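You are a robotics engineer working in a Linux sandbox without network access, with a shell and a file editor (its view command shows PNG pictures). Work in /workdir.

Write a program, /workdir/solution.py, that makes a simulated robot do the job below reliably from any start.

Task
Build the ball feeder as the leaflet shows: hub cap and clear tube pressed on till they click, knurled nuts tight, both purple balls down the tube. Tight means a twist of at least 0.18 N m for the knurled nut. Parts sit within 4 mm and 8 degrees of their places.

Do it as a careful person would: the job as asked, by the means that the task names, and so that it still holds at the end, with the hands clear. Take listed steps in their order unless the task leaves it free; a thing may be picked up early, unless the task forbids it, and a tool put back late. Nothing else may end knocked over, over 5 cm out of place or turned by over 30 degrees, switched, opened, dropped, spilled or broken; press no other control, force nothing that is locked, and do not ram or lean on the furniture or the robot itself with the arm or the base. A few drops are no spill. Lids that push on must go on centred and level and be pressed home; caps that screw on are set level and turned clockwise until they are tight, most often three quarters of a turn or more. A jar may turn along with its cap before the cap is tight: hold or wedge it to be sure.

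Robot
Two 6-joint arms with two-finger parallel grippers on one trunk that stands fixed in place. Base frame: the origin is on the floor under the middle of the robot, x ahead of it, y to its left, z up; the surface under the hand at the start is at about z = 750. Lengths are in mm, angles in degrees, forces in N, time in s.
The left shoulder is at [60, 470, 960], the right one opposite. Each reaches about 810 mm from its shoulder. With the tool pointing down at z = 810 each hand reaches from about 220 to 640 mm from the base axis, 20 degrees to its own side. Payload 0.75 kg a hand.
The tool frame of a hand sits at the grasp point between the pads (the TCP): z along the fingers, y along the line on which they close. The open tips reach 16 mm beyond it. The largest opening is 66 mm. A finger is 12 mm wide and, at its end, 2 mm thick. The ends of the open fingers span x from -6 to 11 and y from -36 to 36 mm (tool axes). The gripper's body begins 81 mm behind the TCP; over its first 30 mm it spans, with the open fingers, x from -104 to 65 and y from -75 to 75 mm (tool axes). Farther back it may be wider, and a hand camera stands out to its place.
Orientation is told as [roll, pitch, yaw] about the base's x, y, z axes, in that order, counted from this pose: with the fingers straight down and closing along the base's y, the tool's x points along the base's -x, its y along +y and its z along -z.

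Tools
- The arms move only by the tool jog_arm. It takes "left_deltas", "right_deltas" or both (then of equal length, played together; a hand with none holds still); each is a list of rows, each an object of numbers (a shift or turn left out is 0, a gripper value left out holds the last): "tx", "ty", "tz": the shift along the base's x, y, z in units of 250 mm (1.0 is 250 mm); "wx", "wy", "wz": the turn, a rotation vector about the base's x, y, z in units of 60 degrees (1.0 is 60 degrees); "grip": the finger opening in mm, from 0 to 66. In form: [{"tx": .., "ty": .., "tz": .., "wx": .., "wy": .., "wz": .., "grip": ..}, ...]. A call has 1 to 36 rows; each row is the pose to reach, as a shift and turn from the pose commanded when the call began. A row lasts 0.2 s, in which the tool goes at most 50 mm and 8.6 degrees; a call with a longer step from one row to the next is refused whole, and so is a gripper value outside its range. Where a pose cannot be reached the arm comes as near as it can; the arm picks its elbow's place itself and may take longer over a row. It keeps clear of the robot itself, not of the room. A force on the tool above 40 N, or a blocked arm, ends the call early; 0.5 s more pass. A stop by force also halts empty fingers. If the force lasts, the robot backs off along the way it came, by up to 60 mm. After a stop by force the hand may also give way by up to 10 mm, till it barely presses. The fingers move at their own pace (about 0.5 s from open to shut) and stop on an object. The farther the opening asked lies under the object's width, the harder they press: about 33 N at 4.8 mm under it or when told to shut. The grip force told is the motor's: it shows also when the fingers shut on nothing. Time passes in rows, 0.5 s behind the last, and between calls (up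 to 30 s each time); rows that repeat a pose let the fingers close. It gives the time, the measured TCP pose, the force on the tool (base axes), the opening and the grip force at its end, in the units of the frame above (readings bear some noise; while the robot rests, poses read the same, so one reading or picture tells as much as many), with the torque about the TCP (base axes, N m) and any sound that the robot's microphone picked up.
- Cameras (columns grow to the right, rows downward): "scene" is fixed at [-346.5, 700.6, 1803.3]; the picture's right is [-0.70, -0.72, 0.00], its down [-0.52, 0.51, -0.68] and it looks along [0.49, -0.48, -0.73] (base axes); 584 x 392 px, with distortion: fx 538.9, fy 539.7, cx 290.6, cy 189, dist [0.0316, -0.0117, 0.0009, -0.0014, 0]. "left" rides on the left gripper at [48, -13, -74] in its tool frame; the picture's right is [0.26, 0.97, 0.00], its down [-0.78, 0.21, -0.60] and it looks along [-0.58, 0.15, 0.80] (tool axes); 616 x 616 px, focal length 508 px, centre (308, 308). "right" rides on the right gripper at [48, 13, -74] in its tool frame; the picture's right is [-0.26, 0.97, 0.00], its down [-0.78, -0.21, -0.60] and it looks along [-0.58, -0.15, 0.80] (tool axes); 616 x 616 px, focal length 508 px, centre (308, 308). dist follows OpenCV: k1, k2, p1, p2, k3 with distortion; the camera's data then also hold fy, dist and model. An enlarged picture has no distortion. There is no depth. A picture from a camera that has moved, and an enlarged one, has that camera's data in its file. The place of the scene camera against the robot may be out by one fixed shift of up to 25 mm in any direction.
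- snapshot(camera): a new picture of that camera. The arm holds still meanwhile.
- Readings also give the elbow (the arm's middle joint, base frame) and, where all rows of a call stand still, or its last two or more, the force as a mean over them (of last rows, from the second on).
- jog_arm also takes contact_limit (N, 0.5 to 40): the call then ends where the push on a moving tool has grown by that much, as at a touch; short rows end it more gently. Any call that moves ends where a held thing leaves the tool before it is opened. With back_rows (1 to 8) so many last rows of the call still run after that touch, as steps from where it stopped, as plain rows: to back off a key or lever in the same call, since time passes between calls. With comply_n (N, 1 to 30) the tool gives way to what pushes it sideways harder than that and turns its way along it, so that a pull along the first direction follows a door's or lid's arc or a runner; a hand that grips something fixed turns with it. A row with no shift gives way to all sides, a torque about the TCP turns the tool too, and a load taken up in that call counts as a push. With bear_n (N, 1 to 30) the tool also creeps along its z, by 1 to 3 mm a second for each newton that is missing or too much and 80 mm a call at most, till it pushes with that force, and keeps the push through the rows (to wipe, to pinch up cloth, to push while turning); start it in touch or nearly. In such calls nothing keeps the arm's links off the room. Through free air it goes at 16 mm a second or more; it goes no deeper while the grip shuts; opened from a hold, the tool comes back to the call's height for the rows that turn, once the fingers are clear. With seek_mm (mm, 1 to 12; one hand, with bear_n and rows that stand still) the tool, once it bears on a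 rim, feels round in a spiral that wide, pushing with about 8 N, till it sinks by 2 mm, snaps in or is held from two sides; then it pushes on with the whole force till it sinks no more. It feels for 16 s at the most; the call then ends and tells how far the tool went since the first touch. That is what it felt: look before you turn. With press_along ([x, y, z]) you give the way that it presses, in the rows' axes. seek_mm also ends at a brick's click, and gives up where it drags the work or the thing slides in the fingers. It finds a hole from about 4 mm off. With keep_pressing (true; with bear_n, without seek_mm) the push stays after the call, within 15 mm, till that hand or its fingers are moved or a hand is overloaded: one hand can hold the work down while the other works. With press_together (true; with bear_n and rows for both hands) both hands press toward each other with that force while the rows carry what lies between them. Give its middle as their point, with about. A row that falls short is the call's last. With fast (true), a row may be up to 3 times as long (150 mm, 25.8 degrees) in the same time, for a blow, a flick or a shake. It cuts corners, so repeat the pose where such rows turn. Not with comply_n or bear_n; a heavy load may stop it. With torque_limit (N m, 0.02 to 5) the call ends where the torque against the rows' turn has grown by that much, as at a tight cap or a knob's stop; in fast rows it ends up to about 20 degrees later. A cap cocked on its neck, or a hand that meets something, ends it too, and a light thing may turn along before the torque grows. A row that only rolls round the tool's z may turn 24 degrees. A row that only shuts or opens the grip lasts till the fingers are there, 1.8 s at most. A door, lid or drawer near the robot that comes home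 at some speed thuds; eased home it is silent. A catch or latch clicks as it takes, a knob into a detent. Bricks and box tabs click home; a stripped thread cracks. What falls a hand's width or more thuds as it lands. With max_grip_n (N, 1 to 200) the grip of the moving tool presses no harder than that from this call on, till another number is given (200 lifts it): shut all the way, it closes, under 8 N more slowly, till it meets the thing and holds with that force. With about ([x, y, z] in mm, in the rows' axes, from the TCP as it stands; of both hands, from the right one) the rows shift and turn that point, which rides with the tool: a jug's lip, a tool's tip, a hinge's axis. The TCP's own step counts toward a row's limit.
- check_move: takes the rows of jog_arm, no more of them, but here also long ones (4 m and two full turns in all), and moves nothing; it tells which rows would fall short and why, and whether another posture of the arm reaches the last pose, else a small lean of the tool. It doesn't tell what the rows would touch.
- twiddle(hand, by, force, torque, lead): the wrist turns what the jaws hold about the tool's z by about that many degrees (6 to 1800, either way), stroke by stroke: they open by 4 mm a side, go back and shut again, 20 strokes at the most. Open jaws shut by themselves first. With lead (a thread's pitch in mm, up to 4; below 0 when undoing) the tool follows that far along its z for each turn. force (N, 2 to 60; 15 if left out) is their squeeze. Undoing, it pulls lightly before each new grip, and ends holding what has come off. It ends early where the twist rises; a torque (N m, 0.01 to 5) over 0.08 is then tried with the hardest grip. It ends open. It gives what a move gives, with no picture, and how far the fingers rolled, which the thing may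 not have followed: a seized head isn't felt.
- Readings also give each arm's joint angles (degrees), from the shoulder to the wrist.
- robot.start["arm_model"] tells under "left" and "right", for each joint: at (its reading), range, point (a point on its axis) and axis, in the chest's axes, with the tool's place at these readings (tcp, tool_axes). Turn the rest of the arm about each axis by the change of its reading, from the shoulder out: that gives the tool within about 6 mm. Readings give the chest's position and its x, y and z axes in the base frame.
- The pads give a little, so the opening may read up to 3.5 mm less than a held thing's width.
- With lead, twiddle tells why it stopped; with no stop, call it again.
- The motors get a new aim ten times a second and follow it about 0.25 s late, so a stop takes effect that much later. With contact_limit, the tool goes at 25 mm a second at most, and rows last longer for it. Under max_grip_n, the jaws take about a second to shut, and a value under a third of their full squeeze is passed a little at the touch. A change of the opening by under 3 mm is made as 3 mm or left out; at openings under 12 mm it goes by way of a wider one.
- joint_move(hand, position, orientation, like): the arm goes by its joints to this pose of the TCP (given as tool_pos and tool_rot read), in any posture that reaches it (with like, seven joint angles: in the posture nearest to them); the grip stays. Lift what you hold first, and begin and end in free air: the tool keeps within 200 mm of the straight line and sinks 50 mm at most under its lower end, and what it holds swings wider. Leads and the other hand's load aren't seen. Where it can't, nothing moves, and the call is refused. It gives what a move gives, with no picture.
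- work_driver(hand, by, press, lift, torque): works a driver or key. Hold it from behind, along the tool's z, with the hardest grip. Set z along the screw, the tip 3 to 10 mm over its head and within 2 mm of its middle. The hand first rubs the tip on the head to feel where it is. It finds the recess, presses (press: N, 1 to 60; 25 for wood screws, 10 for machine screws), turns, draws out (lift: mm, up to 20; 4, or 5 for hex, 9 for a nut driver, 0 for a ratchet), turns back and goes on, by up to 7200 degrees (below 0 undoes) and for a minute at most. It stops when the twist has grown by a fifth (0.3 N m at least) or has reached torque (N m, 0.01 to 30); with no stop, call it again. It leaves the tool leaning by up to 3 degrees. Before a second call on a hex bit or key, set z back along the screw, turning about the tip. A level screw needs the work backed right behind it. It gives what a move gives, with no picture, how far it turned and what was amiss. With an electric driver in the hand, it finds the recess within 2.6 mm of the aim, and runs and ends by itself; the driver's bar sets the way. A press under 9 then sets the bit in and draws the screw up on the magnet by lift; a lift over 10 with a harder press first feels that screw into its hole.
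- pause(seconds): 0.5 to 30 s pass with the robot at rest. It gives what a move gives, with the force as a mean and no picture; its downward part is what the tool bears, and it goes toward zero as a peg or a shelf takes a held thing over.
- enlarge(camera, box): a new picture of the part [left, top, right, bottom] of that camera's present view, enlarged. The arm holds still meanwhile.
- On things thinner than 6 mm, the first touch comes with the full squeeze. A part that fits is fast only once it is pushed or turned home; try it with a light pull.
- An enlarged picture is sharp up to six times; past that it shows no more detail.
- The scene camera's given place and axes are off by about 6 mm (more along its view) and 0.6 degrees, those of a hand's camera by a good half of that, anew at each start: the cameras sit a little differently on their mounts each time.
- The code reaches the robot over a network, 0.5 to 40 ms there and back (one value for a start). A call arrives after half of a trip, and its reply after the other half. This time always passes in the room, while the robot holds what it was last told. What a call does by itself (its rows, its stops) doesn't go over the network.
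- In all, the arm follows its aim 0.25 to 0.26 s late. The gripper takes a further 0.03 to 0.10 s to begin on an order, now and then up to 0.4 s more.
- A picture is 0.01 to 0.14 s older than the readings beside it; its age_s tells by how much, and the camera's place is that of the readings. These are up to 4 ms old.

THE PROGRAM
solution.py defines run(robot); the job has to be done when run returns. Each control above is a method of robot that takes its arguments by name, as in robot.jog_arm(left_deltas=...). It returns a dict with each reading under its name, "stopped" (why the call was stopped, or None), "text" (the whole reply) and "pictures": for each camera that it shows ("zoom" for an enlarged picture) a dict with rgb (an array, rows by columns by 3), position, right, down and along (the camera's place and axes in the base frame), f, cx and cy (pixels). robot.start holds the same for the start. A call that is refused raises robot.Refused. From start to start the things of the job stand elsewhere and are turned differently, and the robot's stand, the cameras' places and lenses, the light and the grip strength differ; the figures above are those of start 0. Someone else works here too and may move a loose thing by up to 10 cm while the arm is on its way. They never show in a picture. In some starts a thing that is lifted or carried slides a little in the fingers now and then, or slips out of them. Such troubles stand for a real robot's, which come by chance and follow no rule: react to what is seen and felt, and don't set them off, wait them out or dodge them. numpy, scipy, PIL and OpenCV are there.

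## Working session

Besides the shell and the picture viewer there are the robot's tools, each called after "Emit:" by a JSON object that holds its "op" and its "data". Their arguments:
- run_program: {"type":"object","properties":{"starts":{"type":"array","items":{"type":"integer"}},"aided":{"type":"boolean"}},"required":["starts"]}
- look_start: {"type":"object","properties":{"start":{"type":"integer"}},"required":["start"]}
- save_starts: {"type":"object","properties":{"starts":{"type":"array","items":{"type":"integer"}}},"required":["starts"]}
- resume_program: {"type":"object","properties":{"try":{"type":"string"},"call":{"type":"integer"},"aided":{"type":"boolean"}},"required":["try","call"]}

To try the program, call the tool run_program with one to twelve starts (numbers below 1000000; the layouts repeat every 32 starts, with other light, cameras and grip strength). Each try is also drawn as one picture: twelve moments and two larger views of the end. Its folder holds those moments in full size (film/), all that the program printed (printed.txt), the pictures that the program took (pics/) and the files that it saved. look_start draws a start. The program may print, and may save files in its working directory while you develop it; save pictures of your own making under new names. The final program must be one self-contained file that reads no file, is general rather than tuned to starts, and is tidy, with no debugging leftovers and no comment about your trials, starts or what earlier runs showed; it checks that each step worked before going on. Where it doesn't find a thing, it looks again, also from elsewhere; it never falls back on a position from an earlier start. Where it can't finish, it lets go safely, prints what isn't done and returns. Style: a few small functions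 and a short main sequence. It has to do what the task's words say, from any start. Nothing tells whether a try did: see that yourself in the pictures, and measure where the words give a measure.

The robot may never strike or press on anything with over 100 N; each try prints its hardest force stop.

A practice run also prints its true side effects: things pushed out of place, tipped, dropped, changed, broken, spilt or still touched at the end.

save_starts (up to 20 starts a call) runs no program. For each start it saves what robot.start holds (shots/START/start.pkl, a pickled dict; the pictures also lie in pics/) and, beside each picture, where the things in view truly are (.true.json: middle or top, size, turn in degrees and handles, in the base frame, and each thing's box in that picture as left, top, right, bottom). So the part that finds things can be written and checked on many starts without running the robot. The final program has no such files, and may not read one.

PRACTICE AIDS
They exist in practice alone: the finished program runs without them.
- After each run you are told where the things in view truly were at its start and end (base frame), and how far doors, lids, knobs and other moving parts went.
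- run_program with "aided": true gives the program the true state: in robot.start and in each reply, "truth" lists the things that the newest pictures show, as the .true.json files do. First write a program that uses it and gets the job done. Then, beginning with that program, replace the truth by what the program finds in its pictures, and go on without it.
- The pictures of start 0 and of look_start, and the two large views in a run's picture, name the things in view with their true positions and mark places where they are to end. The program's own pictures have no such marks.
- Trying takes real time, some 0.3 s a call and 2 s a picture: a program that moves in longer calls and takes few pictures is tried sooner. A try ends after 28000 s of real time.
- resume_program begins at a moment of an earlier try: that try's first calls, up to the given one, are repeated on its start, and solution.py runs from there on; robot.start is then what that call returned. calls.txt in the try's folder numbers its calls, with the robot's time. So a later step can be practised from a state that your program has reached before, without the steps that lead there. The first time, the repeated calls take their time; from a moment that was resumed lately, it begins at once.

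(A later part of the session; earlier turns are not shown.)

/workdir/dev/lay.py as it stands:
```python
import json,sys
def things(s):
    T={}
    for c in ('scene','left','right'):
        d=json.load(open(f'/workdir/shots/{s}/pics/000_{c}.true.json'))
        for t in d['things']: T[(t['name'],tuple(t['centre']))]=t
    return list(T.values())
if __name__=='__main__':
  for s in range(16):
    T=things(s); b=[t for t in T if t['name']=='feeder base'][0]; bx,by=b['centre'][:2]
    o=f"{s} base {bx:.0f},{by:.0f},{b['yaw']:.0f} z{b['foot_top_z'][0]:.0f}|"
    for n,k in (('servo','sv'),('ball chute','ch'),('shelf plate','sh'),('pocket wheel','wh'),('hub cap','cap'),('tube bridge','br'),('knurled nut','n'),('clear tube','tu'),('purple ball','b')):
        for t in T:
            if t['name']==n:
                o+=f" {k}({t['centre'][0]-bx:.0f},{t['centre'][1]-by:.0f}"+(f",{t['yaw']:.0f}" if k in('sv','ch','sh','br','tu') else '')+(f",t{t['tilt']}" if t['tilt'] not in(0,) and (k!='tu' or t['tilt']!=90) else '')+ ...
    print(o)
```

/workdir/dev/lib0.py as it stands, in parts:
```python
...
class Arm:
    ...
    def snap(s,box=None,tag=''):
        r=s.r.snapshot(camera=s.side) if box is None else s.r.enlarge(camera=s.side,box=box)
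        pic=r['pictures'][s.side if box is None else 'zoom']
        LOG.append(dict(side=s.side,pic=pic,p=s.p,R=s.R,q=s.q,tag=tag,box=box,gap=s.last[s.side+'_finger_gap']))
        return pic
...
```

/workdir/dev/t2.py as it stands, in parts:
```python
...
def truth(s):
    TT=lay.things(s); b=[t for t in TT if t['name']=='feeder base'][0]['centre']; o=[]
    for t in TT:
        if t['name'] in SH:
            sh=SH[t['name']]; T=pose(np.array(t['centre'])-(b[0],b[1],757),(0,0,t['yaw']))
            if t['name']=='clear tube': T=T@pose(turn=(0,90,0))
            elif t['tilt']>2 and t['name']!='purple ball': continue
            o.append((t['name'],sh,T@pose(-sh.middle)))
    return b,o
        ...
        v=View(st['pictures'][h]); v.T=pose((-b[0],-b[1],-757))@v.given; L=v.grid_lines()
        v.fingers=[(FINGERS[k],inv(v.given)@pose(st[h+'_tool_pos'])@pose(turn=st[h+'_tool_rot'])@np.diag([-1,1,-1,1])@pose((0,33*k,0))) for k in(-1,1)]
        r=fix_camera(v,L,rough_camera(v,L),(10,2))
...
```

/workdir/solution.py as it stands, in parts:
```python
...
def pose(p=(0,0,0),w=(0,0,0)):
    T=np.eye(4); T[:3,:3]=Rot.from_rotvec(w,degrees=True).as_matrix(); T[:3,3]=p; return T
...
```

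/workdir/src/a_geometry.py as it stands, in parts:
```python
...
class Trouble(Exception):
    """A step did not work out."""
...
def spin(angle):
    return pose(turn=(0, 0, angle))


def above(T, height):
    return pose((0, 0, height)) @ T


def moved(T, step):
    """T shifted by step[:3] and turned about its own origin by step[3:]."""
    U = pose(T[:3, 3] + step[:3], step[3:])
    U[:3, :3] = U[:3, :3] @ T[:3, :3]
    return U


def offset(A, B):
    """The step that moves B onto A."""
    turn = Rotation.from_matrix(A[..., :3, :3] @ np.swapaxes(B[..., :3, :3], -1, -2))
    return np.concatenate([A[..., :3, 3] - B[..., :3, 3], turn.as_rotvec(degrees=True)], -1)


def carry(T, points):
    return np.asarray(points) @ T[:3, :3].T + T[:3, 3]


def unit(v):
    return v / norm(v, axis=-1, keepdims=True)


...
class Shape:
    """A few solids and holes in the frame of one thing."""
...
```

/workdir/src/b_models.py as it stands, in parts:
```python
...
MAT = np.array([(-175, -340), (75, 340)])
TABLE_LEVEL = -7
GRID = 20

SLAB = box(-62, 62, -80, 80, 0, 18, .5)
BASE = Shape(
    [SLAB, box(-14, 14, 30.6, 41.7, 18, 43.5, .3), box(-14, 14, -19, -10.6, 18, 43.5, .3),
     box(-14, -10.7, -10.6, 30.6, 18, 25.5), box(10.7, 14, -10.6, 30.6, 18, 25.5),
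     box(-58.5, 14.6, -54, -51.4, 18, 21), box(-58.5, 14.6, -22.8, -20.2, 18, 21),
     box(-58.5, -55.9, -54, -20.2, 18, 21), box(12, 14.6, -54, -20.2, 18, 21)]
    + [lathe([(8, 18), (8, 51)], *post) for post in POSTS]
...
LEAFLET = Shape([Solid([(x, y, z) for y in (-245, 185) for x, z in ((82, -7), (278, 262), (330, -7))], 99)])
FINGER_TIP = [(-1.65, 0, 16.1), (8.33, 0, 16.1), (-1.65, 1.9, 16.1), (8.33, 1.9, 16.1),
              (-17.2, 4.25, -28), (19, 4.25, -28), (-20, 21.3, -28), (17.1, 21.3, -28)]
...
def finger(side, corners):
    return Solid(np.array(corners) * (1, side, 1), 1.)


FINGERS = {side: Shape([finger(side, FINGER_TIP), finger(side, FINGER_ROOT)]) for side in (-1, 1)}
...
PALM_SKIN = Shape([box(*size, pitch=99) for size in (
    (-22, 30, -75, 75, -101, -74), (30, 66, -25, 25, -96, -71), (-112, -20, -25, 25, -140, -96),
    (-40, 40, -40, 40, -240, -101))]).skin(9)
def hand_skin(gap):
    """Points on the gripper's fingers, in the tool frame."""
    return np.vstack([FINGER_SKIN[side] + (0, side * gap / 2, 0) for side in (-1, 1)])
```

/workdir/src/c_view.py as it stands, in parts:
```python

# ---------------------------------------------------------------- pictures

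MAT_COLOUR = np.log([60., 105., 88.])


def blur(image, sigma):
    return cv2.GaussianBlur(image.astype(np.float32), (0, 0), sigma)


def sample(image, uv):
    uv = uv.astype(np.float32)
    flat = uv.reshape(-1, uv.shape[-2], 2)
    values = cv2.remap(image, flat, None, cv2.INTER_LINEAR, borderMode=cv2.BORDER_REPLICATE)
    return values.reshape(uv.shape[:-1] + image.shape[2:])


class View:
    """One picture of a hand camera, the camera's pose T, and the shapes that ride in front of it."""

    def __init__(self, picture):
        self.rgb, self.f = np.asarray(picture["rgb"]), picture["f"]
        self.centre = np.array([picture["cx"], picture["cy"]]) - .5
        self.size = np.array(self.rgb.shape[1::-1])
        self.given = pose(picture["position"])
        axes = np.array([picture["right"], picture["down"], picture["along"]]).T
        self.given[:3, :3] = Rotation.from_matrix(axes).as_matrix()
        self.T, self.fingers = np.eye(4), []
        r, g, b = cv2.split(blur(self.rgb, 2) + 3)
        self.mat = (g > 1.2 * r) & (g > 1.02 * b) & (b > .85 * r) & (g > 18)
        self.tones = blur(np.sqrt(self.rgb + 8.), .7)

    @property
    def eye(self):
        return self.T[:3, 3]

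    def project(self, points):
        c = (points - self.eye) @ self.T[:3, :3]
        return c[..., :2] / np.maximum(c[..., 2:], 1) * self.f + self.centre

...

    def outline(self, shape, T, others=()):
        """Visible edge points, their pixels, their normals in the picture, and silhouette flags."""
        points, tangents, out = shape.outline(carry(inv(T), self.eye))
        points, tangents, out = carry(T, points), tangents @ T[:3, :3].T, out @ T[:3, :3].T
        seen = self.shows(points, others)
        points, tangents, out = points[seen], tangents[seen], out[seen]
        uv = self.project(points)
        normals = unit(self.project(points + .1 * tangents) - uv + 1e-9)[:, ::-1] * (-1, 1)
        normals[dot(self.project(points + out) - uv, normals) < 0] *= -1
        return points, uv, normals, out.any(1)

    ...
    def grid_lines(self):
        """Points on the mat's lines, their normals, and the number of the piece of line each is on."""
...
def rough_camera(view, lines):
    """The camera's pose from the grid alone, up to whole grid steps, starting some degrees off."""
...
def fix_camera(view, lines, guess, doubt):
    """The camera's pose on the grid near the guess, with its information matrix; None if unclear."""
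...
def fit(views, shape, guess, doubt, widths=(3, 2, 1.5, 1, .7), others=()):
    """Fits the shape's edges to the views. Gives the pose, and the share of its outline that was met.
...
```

View /workdir/tmp/a.png

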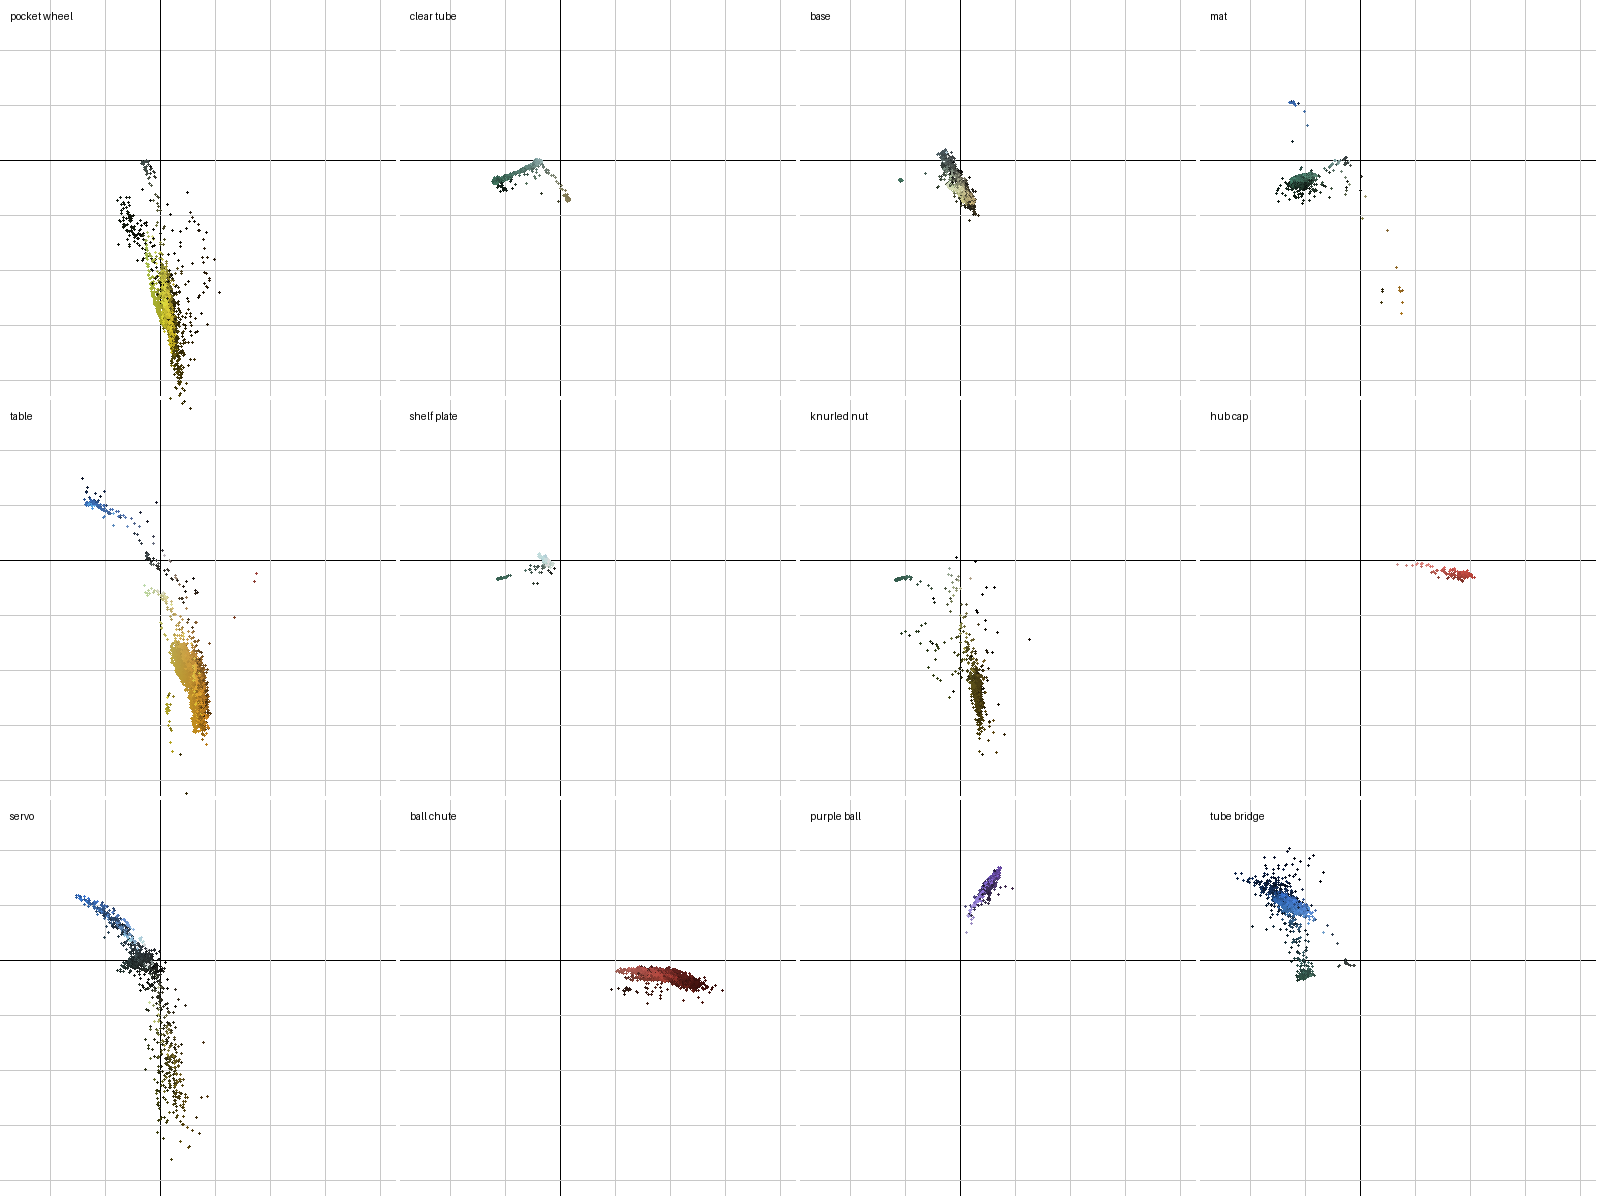

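```bash
cd /workdir; df -h /workdir | tail -1; sed -i "s/T=T@pose(turn=(0,90,0))/T=T@pose(turn=(90,0,0))/" dev/t2.py
python3 - <<'E'
s=open('src/c_view.py').read()
s=s.replace('''MAT_COLOUR = np.log([60., 105., 88.])
''','''MAT_COLOUR = np.array([-.45, 0, -.15])
# Bounds on log(red / green), log(blue / green) and log(brightness / the mat's brightness).
COLOURS = {
    "wood": [(.04, .33, -.6, -.14, -.2, 9)],
    "red": [(.6, 9, -.5, .3, -9, 9)],
    "white": [(-.15, .12, -.14, .15, .4, 9)],
    "yellow": [(-.05, .3, -9, -.7, -.7, 9)],
    "blue": [(-9, -.2, .25, 9, -9, 9)],
    "brass": [(0, .38, -9, -.55, -9, .3), (-.1, .3, -9, -.2, .3, 9)],
    "purple": [(.12, 9, .35, 9, -9, 9)],
    "haze": [(-.27, .3, -.5, .15, -.4, 9)],
    "black": [(-.25, .25, -.13, .3, -9, -.1), (-9, .1, .2, 9, -9, 9), (0, .36, -9, -.3, -9, .3)],
}
''')
s=s.replace('''    def __init__(self, picture):
        self.rgb,''','''    def __init__(self, picture, mat_tone=None):
        self.rgb,''')
s=s.replace('''        self.tones = blur(np.sqrt(self.rgb + 8.), .7)
''','''        self.tones = blur(np.sqrt(self.rgb + 8.), .7)
        self.mat_tone, self.masks = mat_tone, {}
        if mat_tone is None or self.mat.mean() > .1:
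            greens = self.rgb[self.mat] if self.mat.any() else self.rgb[0]
            self.mat_tone = np.log(np.median(greens, axis=0) + 4)
''')
s=s.replace('''    def outline(self, shape, T, others=()):''','''    def mask(self, colour):
        """How well each pixel has the colour, from 0 to 255."""
        if colour not in self.masks:
            shift = (MAT_COLOUR - self.mat_tone).astype(np.float32)
            r, g, b = cv2.split(np.log(blur(self.rgb, 1) + 4) + shift)
            features = r - g, b - g, np.maximum(np.maximum(r, g), b)
            depth = np.max([np.min([np.minimum(x - low, high - x) for x, low, high in
                                    zip(features, bounds[::2], bounds[1::2])], 0)
                            for bounds in COLOURS[colour]], 0)
            self.masks[colour] = (np.clip(.5 + depth / .1, 0, 1) * 255).astype(np.uint8)
        return self.masks[colour]

    def contrast(self, shape, T, colour, shifts, others=(), band=2.):
        """For each shift of the shape, the sum over its silhouette of colour inside less outside."""
        points, _, normals, silhouette = self.outline(shape, T, others)
        stride = len(points) // 250 + 1
        points, normals = points[silhouette][::stride], normals[silhouette][::stride]
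        if not len(points):
            return np.zeros(len(shifts)), 0
        uv = self.project(points + shifts[:, None])
        step = normals * band * self.f / norm(points - self.eye, axis=1)[:, None]
        inside, outside = (sample(self.mask(colour), uv + k * step) / 255 for k in (-1, 1))
        return (inside - outside).sum(1) * stride, len(points) * stride

    def outline(self, shape, T, others=()):''')
open('src/c_view.py','w').write(s)
E
cat > src/d_arm.py <<'E'

# ---------------------------------------------------------------- the arms

UPPER_ARM, UPPER_BEND, FOREARM, HAND_LENGTH = 305.85, 11.228, 300, 200
JOINT_LOW = np.array([-150, -60, 33, -110, 14, -168])
JOINT_HIGH = np.array([150, 67, 165, 110, 120, 168])
JOINT_SLACK = np.array([.12, .6, .35, .1, .2, .1])
ROW_KEYS = ("tx", "ty", "tz", "wx", "wy", "wz")
ROW_UNITS = np.array([250, 250, 250, 60, 60, 60])
FINGERS_DOWN = np.diag([-1., 1, -1, 1])
OPEN = 66
# How far joint zeros, the camera's mount and the shoulder's place may be off.
CALIBRATION_DOUBT = np.r_[[3] * 6, [.5] * 3, [.4] * 3, 999, 999, 10, .3, .3, .3]


def forward(angles):
    """Tool poses in the shoulder's frame."""
    q = np.radians(angles)
    upper, fore = q[..., 1] + np.radians(UPPER_BEND), q[..., 1] + q[..., 2]
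    out = UPPER_ARM * np.sin(upper) + FOREARM * np.sin(fore)
    wrist = [out * np.cos(q[..., 0]), out * np.sin(q[..., 0]),
             UPPER_ARM * np.cos(upper) + FOREARM * np.cos(fore)]
    T = np.zeros(q.shape[:-1] + (4, 4)) + np.eye(4)
    T[..., :3, :3] = (Rotation.from_euler("ZY", np.stack([q[..., 0], fore], -1))
                      * Rotation.from_euler("ZYZ", q[..., 3:])).as_matrix()
    T[..., :3, 3] = np.stack(wrist, -1) + HAND_LENGTH * T[..., :3, 2]
    return T


def backward(T):
    """Joint angles for tool poses in the shoulder's frame; out of reach, the arm is straight."""
    x, y, z = np.moveaxis(T[..., :3, 3] - HAND_LENGTH * T[..., :3, 2], -1, 0)
    span = (x * x + y * y + z * z - UPPER_ARM ** 2 - FOREARM ** 2) / (2 * UPPER_ARM * FOREARM)
    elbow, swing = np.arccos(np.clip(span, -1, 1)), np.arctan2(y, x)
    upper = np.arctan2(np.hypot(x, y), z) - np.arctan2(FOREARM * np.sin(elbow),
                                                       UPPER_ARM + FOREARM * np.cos(elbow))
    c, s, cf, sf = np.cos(swing), np.sin(swing), np.cos(upper + elbow), np.sin(upper + elbow)
    axes = np.array([[c * cf, s * cf, -sf], [-s, c, 0 * c], [c * sf, s * sf, cf]])
    Q = np.moveaxis(axes, (0, 1), (-2, -1)) @ T[..., :3, :3]
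    angles = [swing, upper, elbow, np.arctan2(Q[..., 1, 2], Q[..., 0, 2]),
              np.arccos(np.clip(Q[..., 2, 2], -1, 1)), np.arctan2(Q[..., 2, 1], -Q[..., 2, 0])]
    return np.degrees(np.stack(angles, -1)) + (0, -UPPER_BEND, UPPER_BEND, 0, 0, 0)


def strain(angles):
    """A cost that grows toward the joints' limits and is infinite beyond them."""
    room = np.minimum(angles - JOINT_LOW, JOINT_HIGH - angles)
    cost = (np.maximum(0, 1 - room / (20, 6, 14, 70, 20, 30)) ** 2).sum(-1)
    return np.where((room > 0).all(-1), cost, np.inf)


def hand_pose(yaw, tilt=0):
    """Fingers down, the camera looking toward yaw; a tilt points the fingers that way too."""
    return spin(yaw) @ pose(turn=(0, -tilt, 0)) @ FINGERS_DOWN


def between(corners, step=.5):
    """A dense path of joint angles through the corners."""
    legs = [np.linspace(a, b, int(np.abs(b - a).max() / step) + 2) for a, b in zip(corners, corners[1:])]
    return np.vstack(legs)


class Arm:
    """One arm: its readings, its calibration against the bench, and its moves."""

    def __init__(self, robot, side):
        self.robot, self.side, self.sign = robot, side, 1 if side == "left" else -1
        self.shoulder = np.array([60, 470 * self.sign, 960])
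        self.slack, self.held, self.fixes, self.mat_tone = np.zeros(6), None, [], None
        self.read(robot.start)
        given = View(robot.start["pictures"][side]).given
        self.mount = inv(pose(self.shoulder) @ forward(self.angles)) @ given
        self.expected = np.r_[np.zeros(12), self.shoulder - (470, -40, 757), 0, 0, 0]
        self.calibration = self.expected.copy()

    def read(self, reply):
        T = pose(np.array(reply[self.side + "_tool_pos"]) - self.shoulder)
        T[:3, :3] = Rotation.from_euler("xyz", reply[self.side + "_tool_rot"], degrees=True).as_matrix()
        self.angles, self.reply = backward(T @ FINGERS_DOWN), reply
        self.gap = reply[self.side + "_finger_gap"]
        return reply

    def tool(self, angles=None, calibration=None):
        """Where the tool truly is at these joint readings."""
        x = self.calibration if calibration is None else calibration
        return pose(x[12:15], x[15:]) @ forward((self.angles if angles is None else angles) + x[:6])

    def camera(self, angles, calibration=None):
        x = self.calibration if calibration is None else calibration
        return self.tool(angles, x) @ pose(x[6:9], x[9:12]) @ self.mount

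    def joints(self, T):
        x = self.calibration
        return backward(inv(pose(x[12:15], x[15:])) @ T) - x[:6]

    def add_fix(self, angles, T, information):
        """Takes in a measured pose of the camera and fits the calibration to all such fixes."""
        spread = inv(information + np.eye(6) * 1e-3) + np.diag(np.repeat([.15, .03], 3) ** 2)
        self.fixes.append((angles, T, np.linalg.cholesky(inv(spread)).T))
        readings, poses, weights = map(np.array, zip(*self.fixes))
        near = np.exp(-(norm(readings - angles, axis=1) / 25) ** 2)
        weights = weights * (.3 + .7 * near)[:, None, None]

        def misfit(x):
            errors = weights @ offset(self.camera(readings, x), poses)[..., None]
            return np.r_[errors.ravel(), (x - self.expected) / CALIBRATION_DOUBT]

        self.calibration = least_squares(misfit, self.calibration, loss="soft_l1", f_scale=1.5).x

    def learn_mount(self, views):
        """Finds the open fingers in the views, which tells where the tool is for the camera."""
        tips = Shape([finger(side, np.add(FINGER_TIP, (0, self.gap / 2, 0))) for side in (-1, 1)])
        keep = tips.edges[:, 2] > -22
        tips.edges, tips.is_hole = tips.edges[keep], tips.is_hole[keep]
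        T, met = fit(views, tips, inv(self.mount), [3, 3, 3, .3, .3, .3], (4, 4, 3, 2, 1, .6, .4))
        if met > .4:
            self.expected[6:9] = -(self.mount @ T)[:3, 3]

    def picture(self, box=None):
        """A new view, posed as the calibration has it."""
        if box is None:
            picture = self.robot.snapshot(camera=self.side)["pictures"][self.side]
        else:
            picture = self.robot.enlarge(camera=self.side, box=box)["pictures"]["zoom"]
        view = View(picture, self.mat_tone)
        self.mat_tone = view.mat_tone
        view.angles = backward(pose(-self.shoulder) @ view.given @ inv(self.mount))
        self.place(view)
        return view

    def place(self, view):
        view.T = self.camera(view.angles)
        tool = inv(view.T) @ self.tool(view.angles)
        view.fingers = [(FINGERS[k], tool @ pose((0, k * self.gap / 2, 0))) for k in (-1, 1)]

    def send(self, steps, grip=None, **options):
        """One call of the arm: steps are shifts and turns from the pose commanded last."""
        rows = [dict(zip(ROW_KEYS, (step / ROW_UNITS).tolist())) for step in steps]
        if grip is not None:
            rows[0]["grip"] = float(np.clip(grip, 0, OPEN))
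        return self.read(self.robot.jog_arm(**{self.side + "_deltas": rows}, **options))

    def follow(self, path, pace=40., **options):
        """Runs along a dense path of joint angles, leading each joint by its friction's slack."""
        aims = [self.angles + self.slack]
        for before, after in zip(np.vstack([self.angles, path[:-1]]), path):
            self.slack = np.clip(self.slack + 4 * (after - before), -JOINT_SLACK, JOINT_SLACK)
            aims.append(after + self.slack)
        aims = np.array(aims)
        steps = offset(forward(aims[1:]), forward(aims[:-1]))
        spent = np.r_[0, np.cumsum(np.maximum(norm(steps[:, :3], axis=1) / pace,
                                              norm(steps[:, 3:], axis=1) / 8) + 1e-9)]
        speeds = np.ones(int(spent[-1] + 1.9))
        speeds[[0, -1]] = .55
        marks = np.r_[0, np.cumsum(speeds), speeds.sum()] * spent[-1] / speeds.sum()
        poses = forward(np.array([np.interp(marks, spent, joint) for joint in aims.T]).T)
        for first in range(0, len(poses) - 1, 36):
            if self.send(offset(poses[first + 1:first + 37], poses[first]), **options)["stopped"]:
                return False
        return True

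    def straight(self, *goals, **options):
        """Moves the tool along straight lines through the poses."""
        path, start = [], self.tool()
        for goal in goals:
            step = offset(goal, start)
            n = int(norm(step) / 2) + 2
            path += [moved(start, step * k / n) for k in range(1, n + 1)]
            start = goal
        return self.follow(self.joints(np.array(path)), **options)

    def grip(self, opening, rows=2, **options):
        return self.send(np.zeros((rows, 6)), opening, **options)

E
cat > src/e_bench.py <<'E'

# ---------------------------------------------------------------- the bench

SIGHT_LINE = unit(np.array([-.38, 0, .95]))
# For the left arm (mirrored for the right): the point looked at, its distance, yaw and tilt.
BASE_VIEWS = [((-20, 0, 20), 290, -70, -10), ((-30, 20, 20), 290, 5, 10)]
MAT_VIEWS = [((-120, 40, 0), 330, -50, -15), ((-20, 170, 0), 330, -10, 0),
             ((-130, 190, 0), 330, -40, -20), ((-110, 320, 0), 330, 30, -10),
             ((0, 330, 0), 330, -20, -10)]


class Bench:
    """What is known of the work place, and looking and moving about in it."""

    def __init__(self, robot):
        self.robot, self.arms = robot, [Arm(robot, "left"), Arm(robot, "right")]
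        self.base, self.parts = np.eye(4), []

    def things(self, but=()):
        """The shape and pose of all that stands on the bench."""
        return [(BASE, self.base), (LEAFLET, np.eye(4))] + [
            (p.kind.shape, p.T) for p in self.parts if p.T is not None and p not in but]

    def clearance(self, points, but=(), reach=30.):
        """How near the points come to the bench or to anything on it."""
        on_mat = ((points[:, :2] > MAT[0] - 2) & (points[:, :2] < MAT[1] + 2)).all(1)
        reach = min(reach, (points[:, 2] - np.where(on_mat, 0, TABLE_LEVEL)).min())
        low, high = points.min(0), points.max(0)
        for shape, T in self.things(but):
            middle = carry(T, shape.middle)
            if norm(middle - np.clip(middle, low, high)) < shape.radius + reach:
                reach = shape.distance(carry(inv(T), points), reach)
        return reach

    def load(self, arm):
        """Points on the hand and on what it holds, in the tool frame."""
        points = [PALM_SKIN, hand_skin(arm.gap)[::4]]
        if arm.held:
            points.append(carry(arm.held.hold, arm.held.kind.skin))
        return np.vstack(points)

    def travel(self, arm, goal, grip=None):
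        """Goes to the joint angles in an arc that is high enough, with the other arm out of the way."""
        for other in self.arms:
            if other is not arm:
                self.park(other)
        self.arc(arm, goal, grip)

    def arc(self, arm, goal, grip=None):
        load, ends, options = self.load(arm), np.array([arm.angles, goal]), []
        heights = arm.tool(ends)[:, 2, 3]
        levers = np.radians(norm(forward(ends)[:, :2, 3], axis=1))
        for level in (0, 90, 130, 170, 210, 250, 300):
            tops = ends - np.outer(np.maximum(level - heights, 0) / levers, np.eye(6)[1])
            gaps = [self.clearance(carry(T, load), [arm.held]) for T in arm.tool(between(tops, 3))]
            options.append((min(gaps), -level, tops))
            if min(gaps) > 25:
                break
        tops = max(options, key=lambda option: option[:2])[2]
        if not arm.follow(between([ends[0], *tops, ends[1]]), grip=grip):
            raise Trouble("the %s arm met something" % arm.side)

    def park(self, arm):
        goal = np.array([-12 * arm.sign, 5, 85, 0, 90, 0])
        if np.abs(arm.angles - goal).max() > 5:
            self.arc(arm, goal)

    def aim(self, arm, point, distance, yaw, tilt, lowest=0):
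        """Joint angles from which the camera sees the point well, turned about as wished."""
        wishes = [(abs(a) / 30 + abs(b - tilt) / 10, hand_pose(yaw + a, b))
                  for a in range(-180, 180, 15) for b in np.r_[tilt, -40:51:10]]
        costs, poses = map(np.array, zip(*wishes))
        poses[:, :3, 3] = point - poses[:, :3, :3] @ (arm.mount[:3, 3] * (1, 0, 1) + distance * SIGHT_LINE)
        angles, load = arm.joints(poses), self.load(arm)
        costs = costs + strain(angles) + np.where(poses[:, 2, 3] < lowest, np.inf, 0)
        for i in np.argsort(costs)[:np.isfinite(costs).sum()]:
            if self.clearance(carry(poses[i], load), [arm.held]) > 22:
                return angles[i]
        return None

    def look(self, arm, box=None):
        """Takes a picture and lets its grid lines refine the arm's calibration."""
        view = arm.picture(box)
        fix = fix_camera(view, view.grid_lines(), view.T, (2, .5))
        if fix:
            arm.add_fix(view.angles, *fix)
            arm.place(view)
        return view

    def anchor(self, arm, view, reach):
        """Fixes a camera that is far off: the grid gives all but whole steps, the base gives those."""
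        lines = view.grid_lines()
        fix = len(lines[0]) > 400 and fix_camera(view, lines, rough_camera(view, lines), (10, 2))
        if not fix:
            return False
        steps, scores = np.arange(-reach, reach + 1, GRID), []
        shifts = [pose((x, y, 0)) for x in steps for y in steps]
        for shift in shifts:
            view.T = shift @ fix[0]
            total, count = view.contrast(SLAB, np.eye(4), "wood", np.zeros((1, 3)), band=4)
            scores.append(total[0] / (count + 150))
        best = np.argsort(scores)[::-1]
        if scores[best[0]] < .35 or scores[best[0]] < 1.15 * scores[best[1]]:
            return False
        arm.add_fix(view.angles, shifts[best[0]] @ fix[0], fix[1])
        return True

    def calibrate(self, arm):
        """Finds the base from high up, then views it from several sides."""
        views = []
        for x, y, yaw in ((300, 130, -20), (340, 40, -30), (270, 200, -15), (380, 120, -40), (300, 0, 0)):
            T = pose((x, y * arm.sign, 1060) - arm.shoulder) @ hand_pose(yaw * arm.sign)
            self.travel(arm, backward(T), OPEN)
            views.append(arm.picture())
            if self.anchor(arm, views[-1], 220):
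                break
        else:
            raise Trouble("the feeder's base was not found")
        for point, distance, yaw, tilt in BASE_VIEWS:
            point = np.multiply(point, (1, arm.sign, 1))
            self.travel(arm, self.aim(arm, point, distance, yaw * arm.sign, tilt, 150))
            views.append(arm.picture())
            self.anchor(arm, views[-1], 40)
        for view in views:
            view.T, view.fingers = np.eye(4), []
        arm.learn_mount(views)
        return views

    def sweep(self, arm, turn=0):
        """Views of this arm's half of the mat."""
        views = []
        for point, distance, yaw, tilt in MAT_VIEWS:
            point = np.multiply(point, (1, arm.sign, 1))
            goal = self.aim(arm, point, distance, (yaw + turn) * arm.sign, tilt, 150)
            if goal is not None:
                self.travel(arm, goal, OPEN)
                views.append(self.look(arm))
        return views

E
sed -i 's/^SLAB = box(-62, 62, -80, 80, 0, 18, .5)/SLAB = Shape([box(-62, 62, -80, 80, 0, 18, .5)])/; s/^    \[SLAB, box/    [*SLAB.solids, box/' src/b_models.py
cat > dev/hook.py <<'E'


# ================= development hook (not part of the final program)
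import pickle as _pk, time as _tm, traceback as _tb, os as _os
np.set_printoptions(precision=2, suppress=True, linewidth=220)
_LOG = open('log.txt', 'w'); _REC = dict(views=[], calls=[], notes=[]); _N = [0, 0.]
def say(*a): print('%4d %6.1f' % tuple(_N), *a, file=_LOG, flush=True)
class _Spy:
    def __init__(s, r): s._r = r; s.start = r.start; s.Refused = r.Refused
    def __getattr__(s, name):
        def call(**kw):
            _N[0] += 1
            r = getattr(s._r, name)(**kw); _N[1] = r.get('time_s', _N[1])
            _REC['calls'].append((_N[0], name, kw, {k: v for k, v in r.items() if k != 'pictures'}))
            extra = [l for l in r['text'].split('\n') if not l.startswith(('left', 'right', 'chest', 'time_s', 'taken'))]
            if extra or r['stopped']: say('   ', name, {k: v for k, v in kw.items() if 'deltas' not in k}, '|', ' | '.join(extra))
            return r
        return call
_place = Arm.place
def _place2(arm, view):
    _place(arm, view)
    if not hasattr(view, 'rec'): view.rec = dict(n=_N[0], side=arm.side, f=view.f, centre=view.centre, given=view.given, angles=view.angles, gap=arm.gap); _REC['views'].append(view.rec)
    view.rec.update(T=view.T, fingers=[T for s, T in view.fingers], tone=view.mat_tone, tool=arm.tool(view.angles))
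Arm.place = _place2
_run = run
def run(robot):
    t0 = _tm.process_time()
    try: _run(_Spy(robot))
    except Exception: say(_tb.format_exc()); print(_tb.format_exc()[-500:])
    finally:
        say('cpu', _tm.process_time() - t0); _pk.dump(_REC, open('rec.pkl', 'wb'))
E
cat > dev/build.py <<'E'
import sys,glob
# usage: build.py final | build.py [extra files...]
src=''.join(open(f).read() for f in sorted(glob.glob('/workdir/src/*.py')))
if sys.argv[1:]!=['final']:
    src+=''.join(open(f).read() for f in sys.argv[1:] if not f.startswith('+'))+open('/workdir/dev/hook.py').read()+''.join(open(f[1:]).read() for f in sys.argv[1:] if f.startswith('+'))
compile(src,'solution.py','exec'); open('/workdir/solution.py','w').write(src); print(len(src.split('\n')),'lines')
E
cat > dev/x1.py <<'E'
def run(robot):
    bench = Bench(robot)
    for arm in bench.arms:
        views = bench.calibrate(arm); say(arm.side, 'views', len(views), 'fixes', len(arm.fixes), 'mount', arm.expected[6:9])
        views += bench.sweep(arm)
        for v in views: arm.place(v)
        say(arm.calibration)
        for a, T, W in arm.fixes: say('   res', offset(arm.camera(a), T), W @ offset(arm.camera(a), T))
        _REC[arm.side] = (arm.calibration, arm.fixes, arm.mount, arm.expected)
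E
python3 dev/build.py dev/x1.py
cat > dev/t3.py <<'E'
import pickle,glob,time
exec(''.join(open(f).read() for f in sorted(glob.glob('/workdir/src/*.py'))))
np.set_printoptions(precision=2,suppress=True,linewidth=200)
class R: pass
import lay
for s in range(16):
    r=R(); r.start=pickle.load(open(f'shots/{s}/start.pkl','rb')); b=[t for t in lay.things(s) if t['name']=='feeder base'][0]['centre']
    B=Bench(r)
    for arm in B.arms:
        r.snapshot=lambda camera:r.start
        t=time.time(); v=arm.picture(); ok=B.anchor(arm,v,220)
        T=arm.camera(v.angles); e=offset(T,pose((-b[0],-b[1],-757))@v.given); v.T=np.eye(4); v.fingers=[]; arm.learn_mount([v])
        print(s,arm.side,ok,e if ok else '',arm.expected[6:9],round(time.time()-t,1), [B.aim(arm,np.multiply(p,(1,arm.sign,1)),d,y*arm.sign,t,150) is not None for p,d,y,t in BASE_VIEWS+MAT_VIEWS].count(False) if ok else '')
E
export OMP_NUM_THREADS=1; python3 dev/t3.py
```

```text
/dev/vda        252G  1.8G   80G   3% /
799 lines
0 left True [ 6.06  4.88  3.71  1.33  0.66 -0.75] [-1.71 -0.03 -2.3 ] 0.5 0
0 right False  [-1.08 -0.59 -0.7 ] 0.4 
1 left True [-2.2   1.55 -0.75  0.85  0.81  0.38] [ 3.01 -0.61 -8.89] 0.5 0
1 right False  [-0.97 -1.05 -0.3 ] 0.3 
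2 left True [  5.8    1.27 -10.55   2.02  -0.57  -0.67] [-3.08  1.62  2.41] 0.5 0
2 right False  [-2.36  0.43  5.84] 0.4 
3 left True [5.88 0.73 1.02 0.02 1.81 0.73] [-1.78 -3.07 -0.36] 0.5 0
3 right False  [-1.85  1.31  4.62] 0.4 
4 left True [ 2.52 -0.16 -2.55 -2.75  0.44  3.11] [-2.3  -0.21  0.91] 0.5 0
4 right False  [-1.41 -0.31  6.44] 0.4 
5 left True [ 0.56  1.9   6.87 -3.41  1.72  2.09] [-0.34  2.55 -2.19] 0.5 0
5 right False  [-0.95  0.08  1.18] 0.3 
6 left False  [-1.28 -2.11  1.24] 0.4 
6 right True [-1.7  -1.33 -1.07  0.35  0.84  0.45] [ 1.88  1.46 -0.35] 0.6 0
7 left True [-5.16  4.23 -0.97 -0.67  0.02 -3.05] [ 1.08  1.57 -1.12] 0.6 0
7 right False  [ 2.54  0.29 -7.89] 0.3 
8 left False  [-0.51 -0.34 -4.98] 0.3 
8 right True [-2.32  2.06  4.65  1.22  1.27 -1.33] [ 1.2   2.13 -1.76] 0.5 0
9 left True [ 0.88  4.71 -2.72 -1.78  0.63 -0.18] [-0.43  0.74 -3.05] 0.5 0
9 right False  [-1.45  1.16  6.18] 0.4 
10 left True [-3.51 -1.41  0.39 -2.52  1.02 -0.  ] [ 0.65 -2.25 -1.4 ] 0.5 0
10 right False  [ 0.27 -0.73 -3.64] 0.3 
11 left True [-1.91 -8.74  3.5  -1.35 -1.1   1.31] [-2.48 -2.09  2.61] 0.5 0
11 right False  [ 3.04  0.39 -4.26] 0.3 
12 left True [-0.74 -2.98 -6.66 -0.37 -2.72  3.8 ] [ 1.41  1.17 -3.68] 0.4 0
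12 right True [ 4.57 -1.27 -2.63  0.08  0.72  1.08] [-3.44  0.26  2.81] 0.5 0
13 left True [ 3.4   7.14 -3.48  2.6  -0.91 -4.76] [-0.59 -0.58  4.01] 0.5 0
13 right True [ 2.28 -2.67  4.16 -0.04  1.51 -3.12] [ 1.23 -0.18 -1.06] 0.4 0
14 left True [ 2.98  6.25  0.85 -2.29  2.69  0.73] [ 1.68  0.93 -4.19] 0.5 0
14 right False  [-2.36  0.02  1.85] 0.0 
15 left True [-5.11  1.24  6.26 -2.39  1.84  1.21] [ 3.6   1.23 -3.5 ] 0.6 0
15 right False  [-2.36  1.48 -0.92] 0.3 
```

```bash
cd /workdir; cat >> dev/x1.py <<'E'
    arm = min(bench.arms, key=lambda a: norm(a.calibration[12:14] - (-40, 45)))
    d = np.array([-40, 45]) - arm.calibration[12:14]; yaw = np.degrees(np.arctan2(d[1], d[0]))
    T = hand_pose(yaw, 30); T[:3, 3] = (-40, 45, 18) - T[:3, :3] @ (3.3, 0, 16.1); Z = np.kron(np.eye(2), spin(-yaw)[:3, :3])
    def rep(tag, G): say(tag, Z @ offset(arm.tool(), G), 'F', Z[:3, :3] @ arm.reply[arm.side + '_contact_force'], 'a', arm.angles)
    def see(tag):
        v = arm.picture(); f = fix_camera(v, v.grid_lines(), v.T, (4, 1))
        say(tag, 'tool seen - model', f and Z @ offset(f[0] @ inv(v.T) @ arm.tool(v.angles), arm.tool(v.angles)))
    bench.travel(arm, arm.joints(above(T, 60)), 0); rep('hover', above(T, 60)); bench.look(arm)
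    arm.straight(above(T, 30)); rep('30', above(T, 30)); arm.straight(above(T, 8)); rep('8', above(T, 8))
    for k in range(3): arm.straight(above(T, 30), above(T, 8)); rep('cycle', above(T, 8))
    see('free')
    for F, n in ((4, 8), (12, 15), (25, 20)):
        arm.send(np.zeros((n, 6)), bear_n=F, press_along=[0, 0, -1], keep_pressing=True); rep('bear %d' % F, T); see('pressed')
    arm.send(np.zeros((8, 6)), bear_n=20, press_along=[0, 0, -1]); rep('bear, no keep', T)
    arm.straight(above(T, 30)); rep('up', above(T, 30)); arm.straight(above(T, 30)); rep('up', above(T, 30))
    U = pose((15, -9, 15)) @ T
    arm.straight(above(U, 15), U); rep('side', U); arm.straight(pose((20, 0, 0)) @ U); rep('push', U); arm.straight(U, above(U, 80))
    v = bench.look(arm); say('base', offset(fit([v], BASE, np.eye(4), [5, 5, .5, .2, .2, 3], (6, 4, 2, 1, .7))[0], np.eye(4)))
E
python3 dev/build.py dev/x1.py
```

```text
817 lines
```

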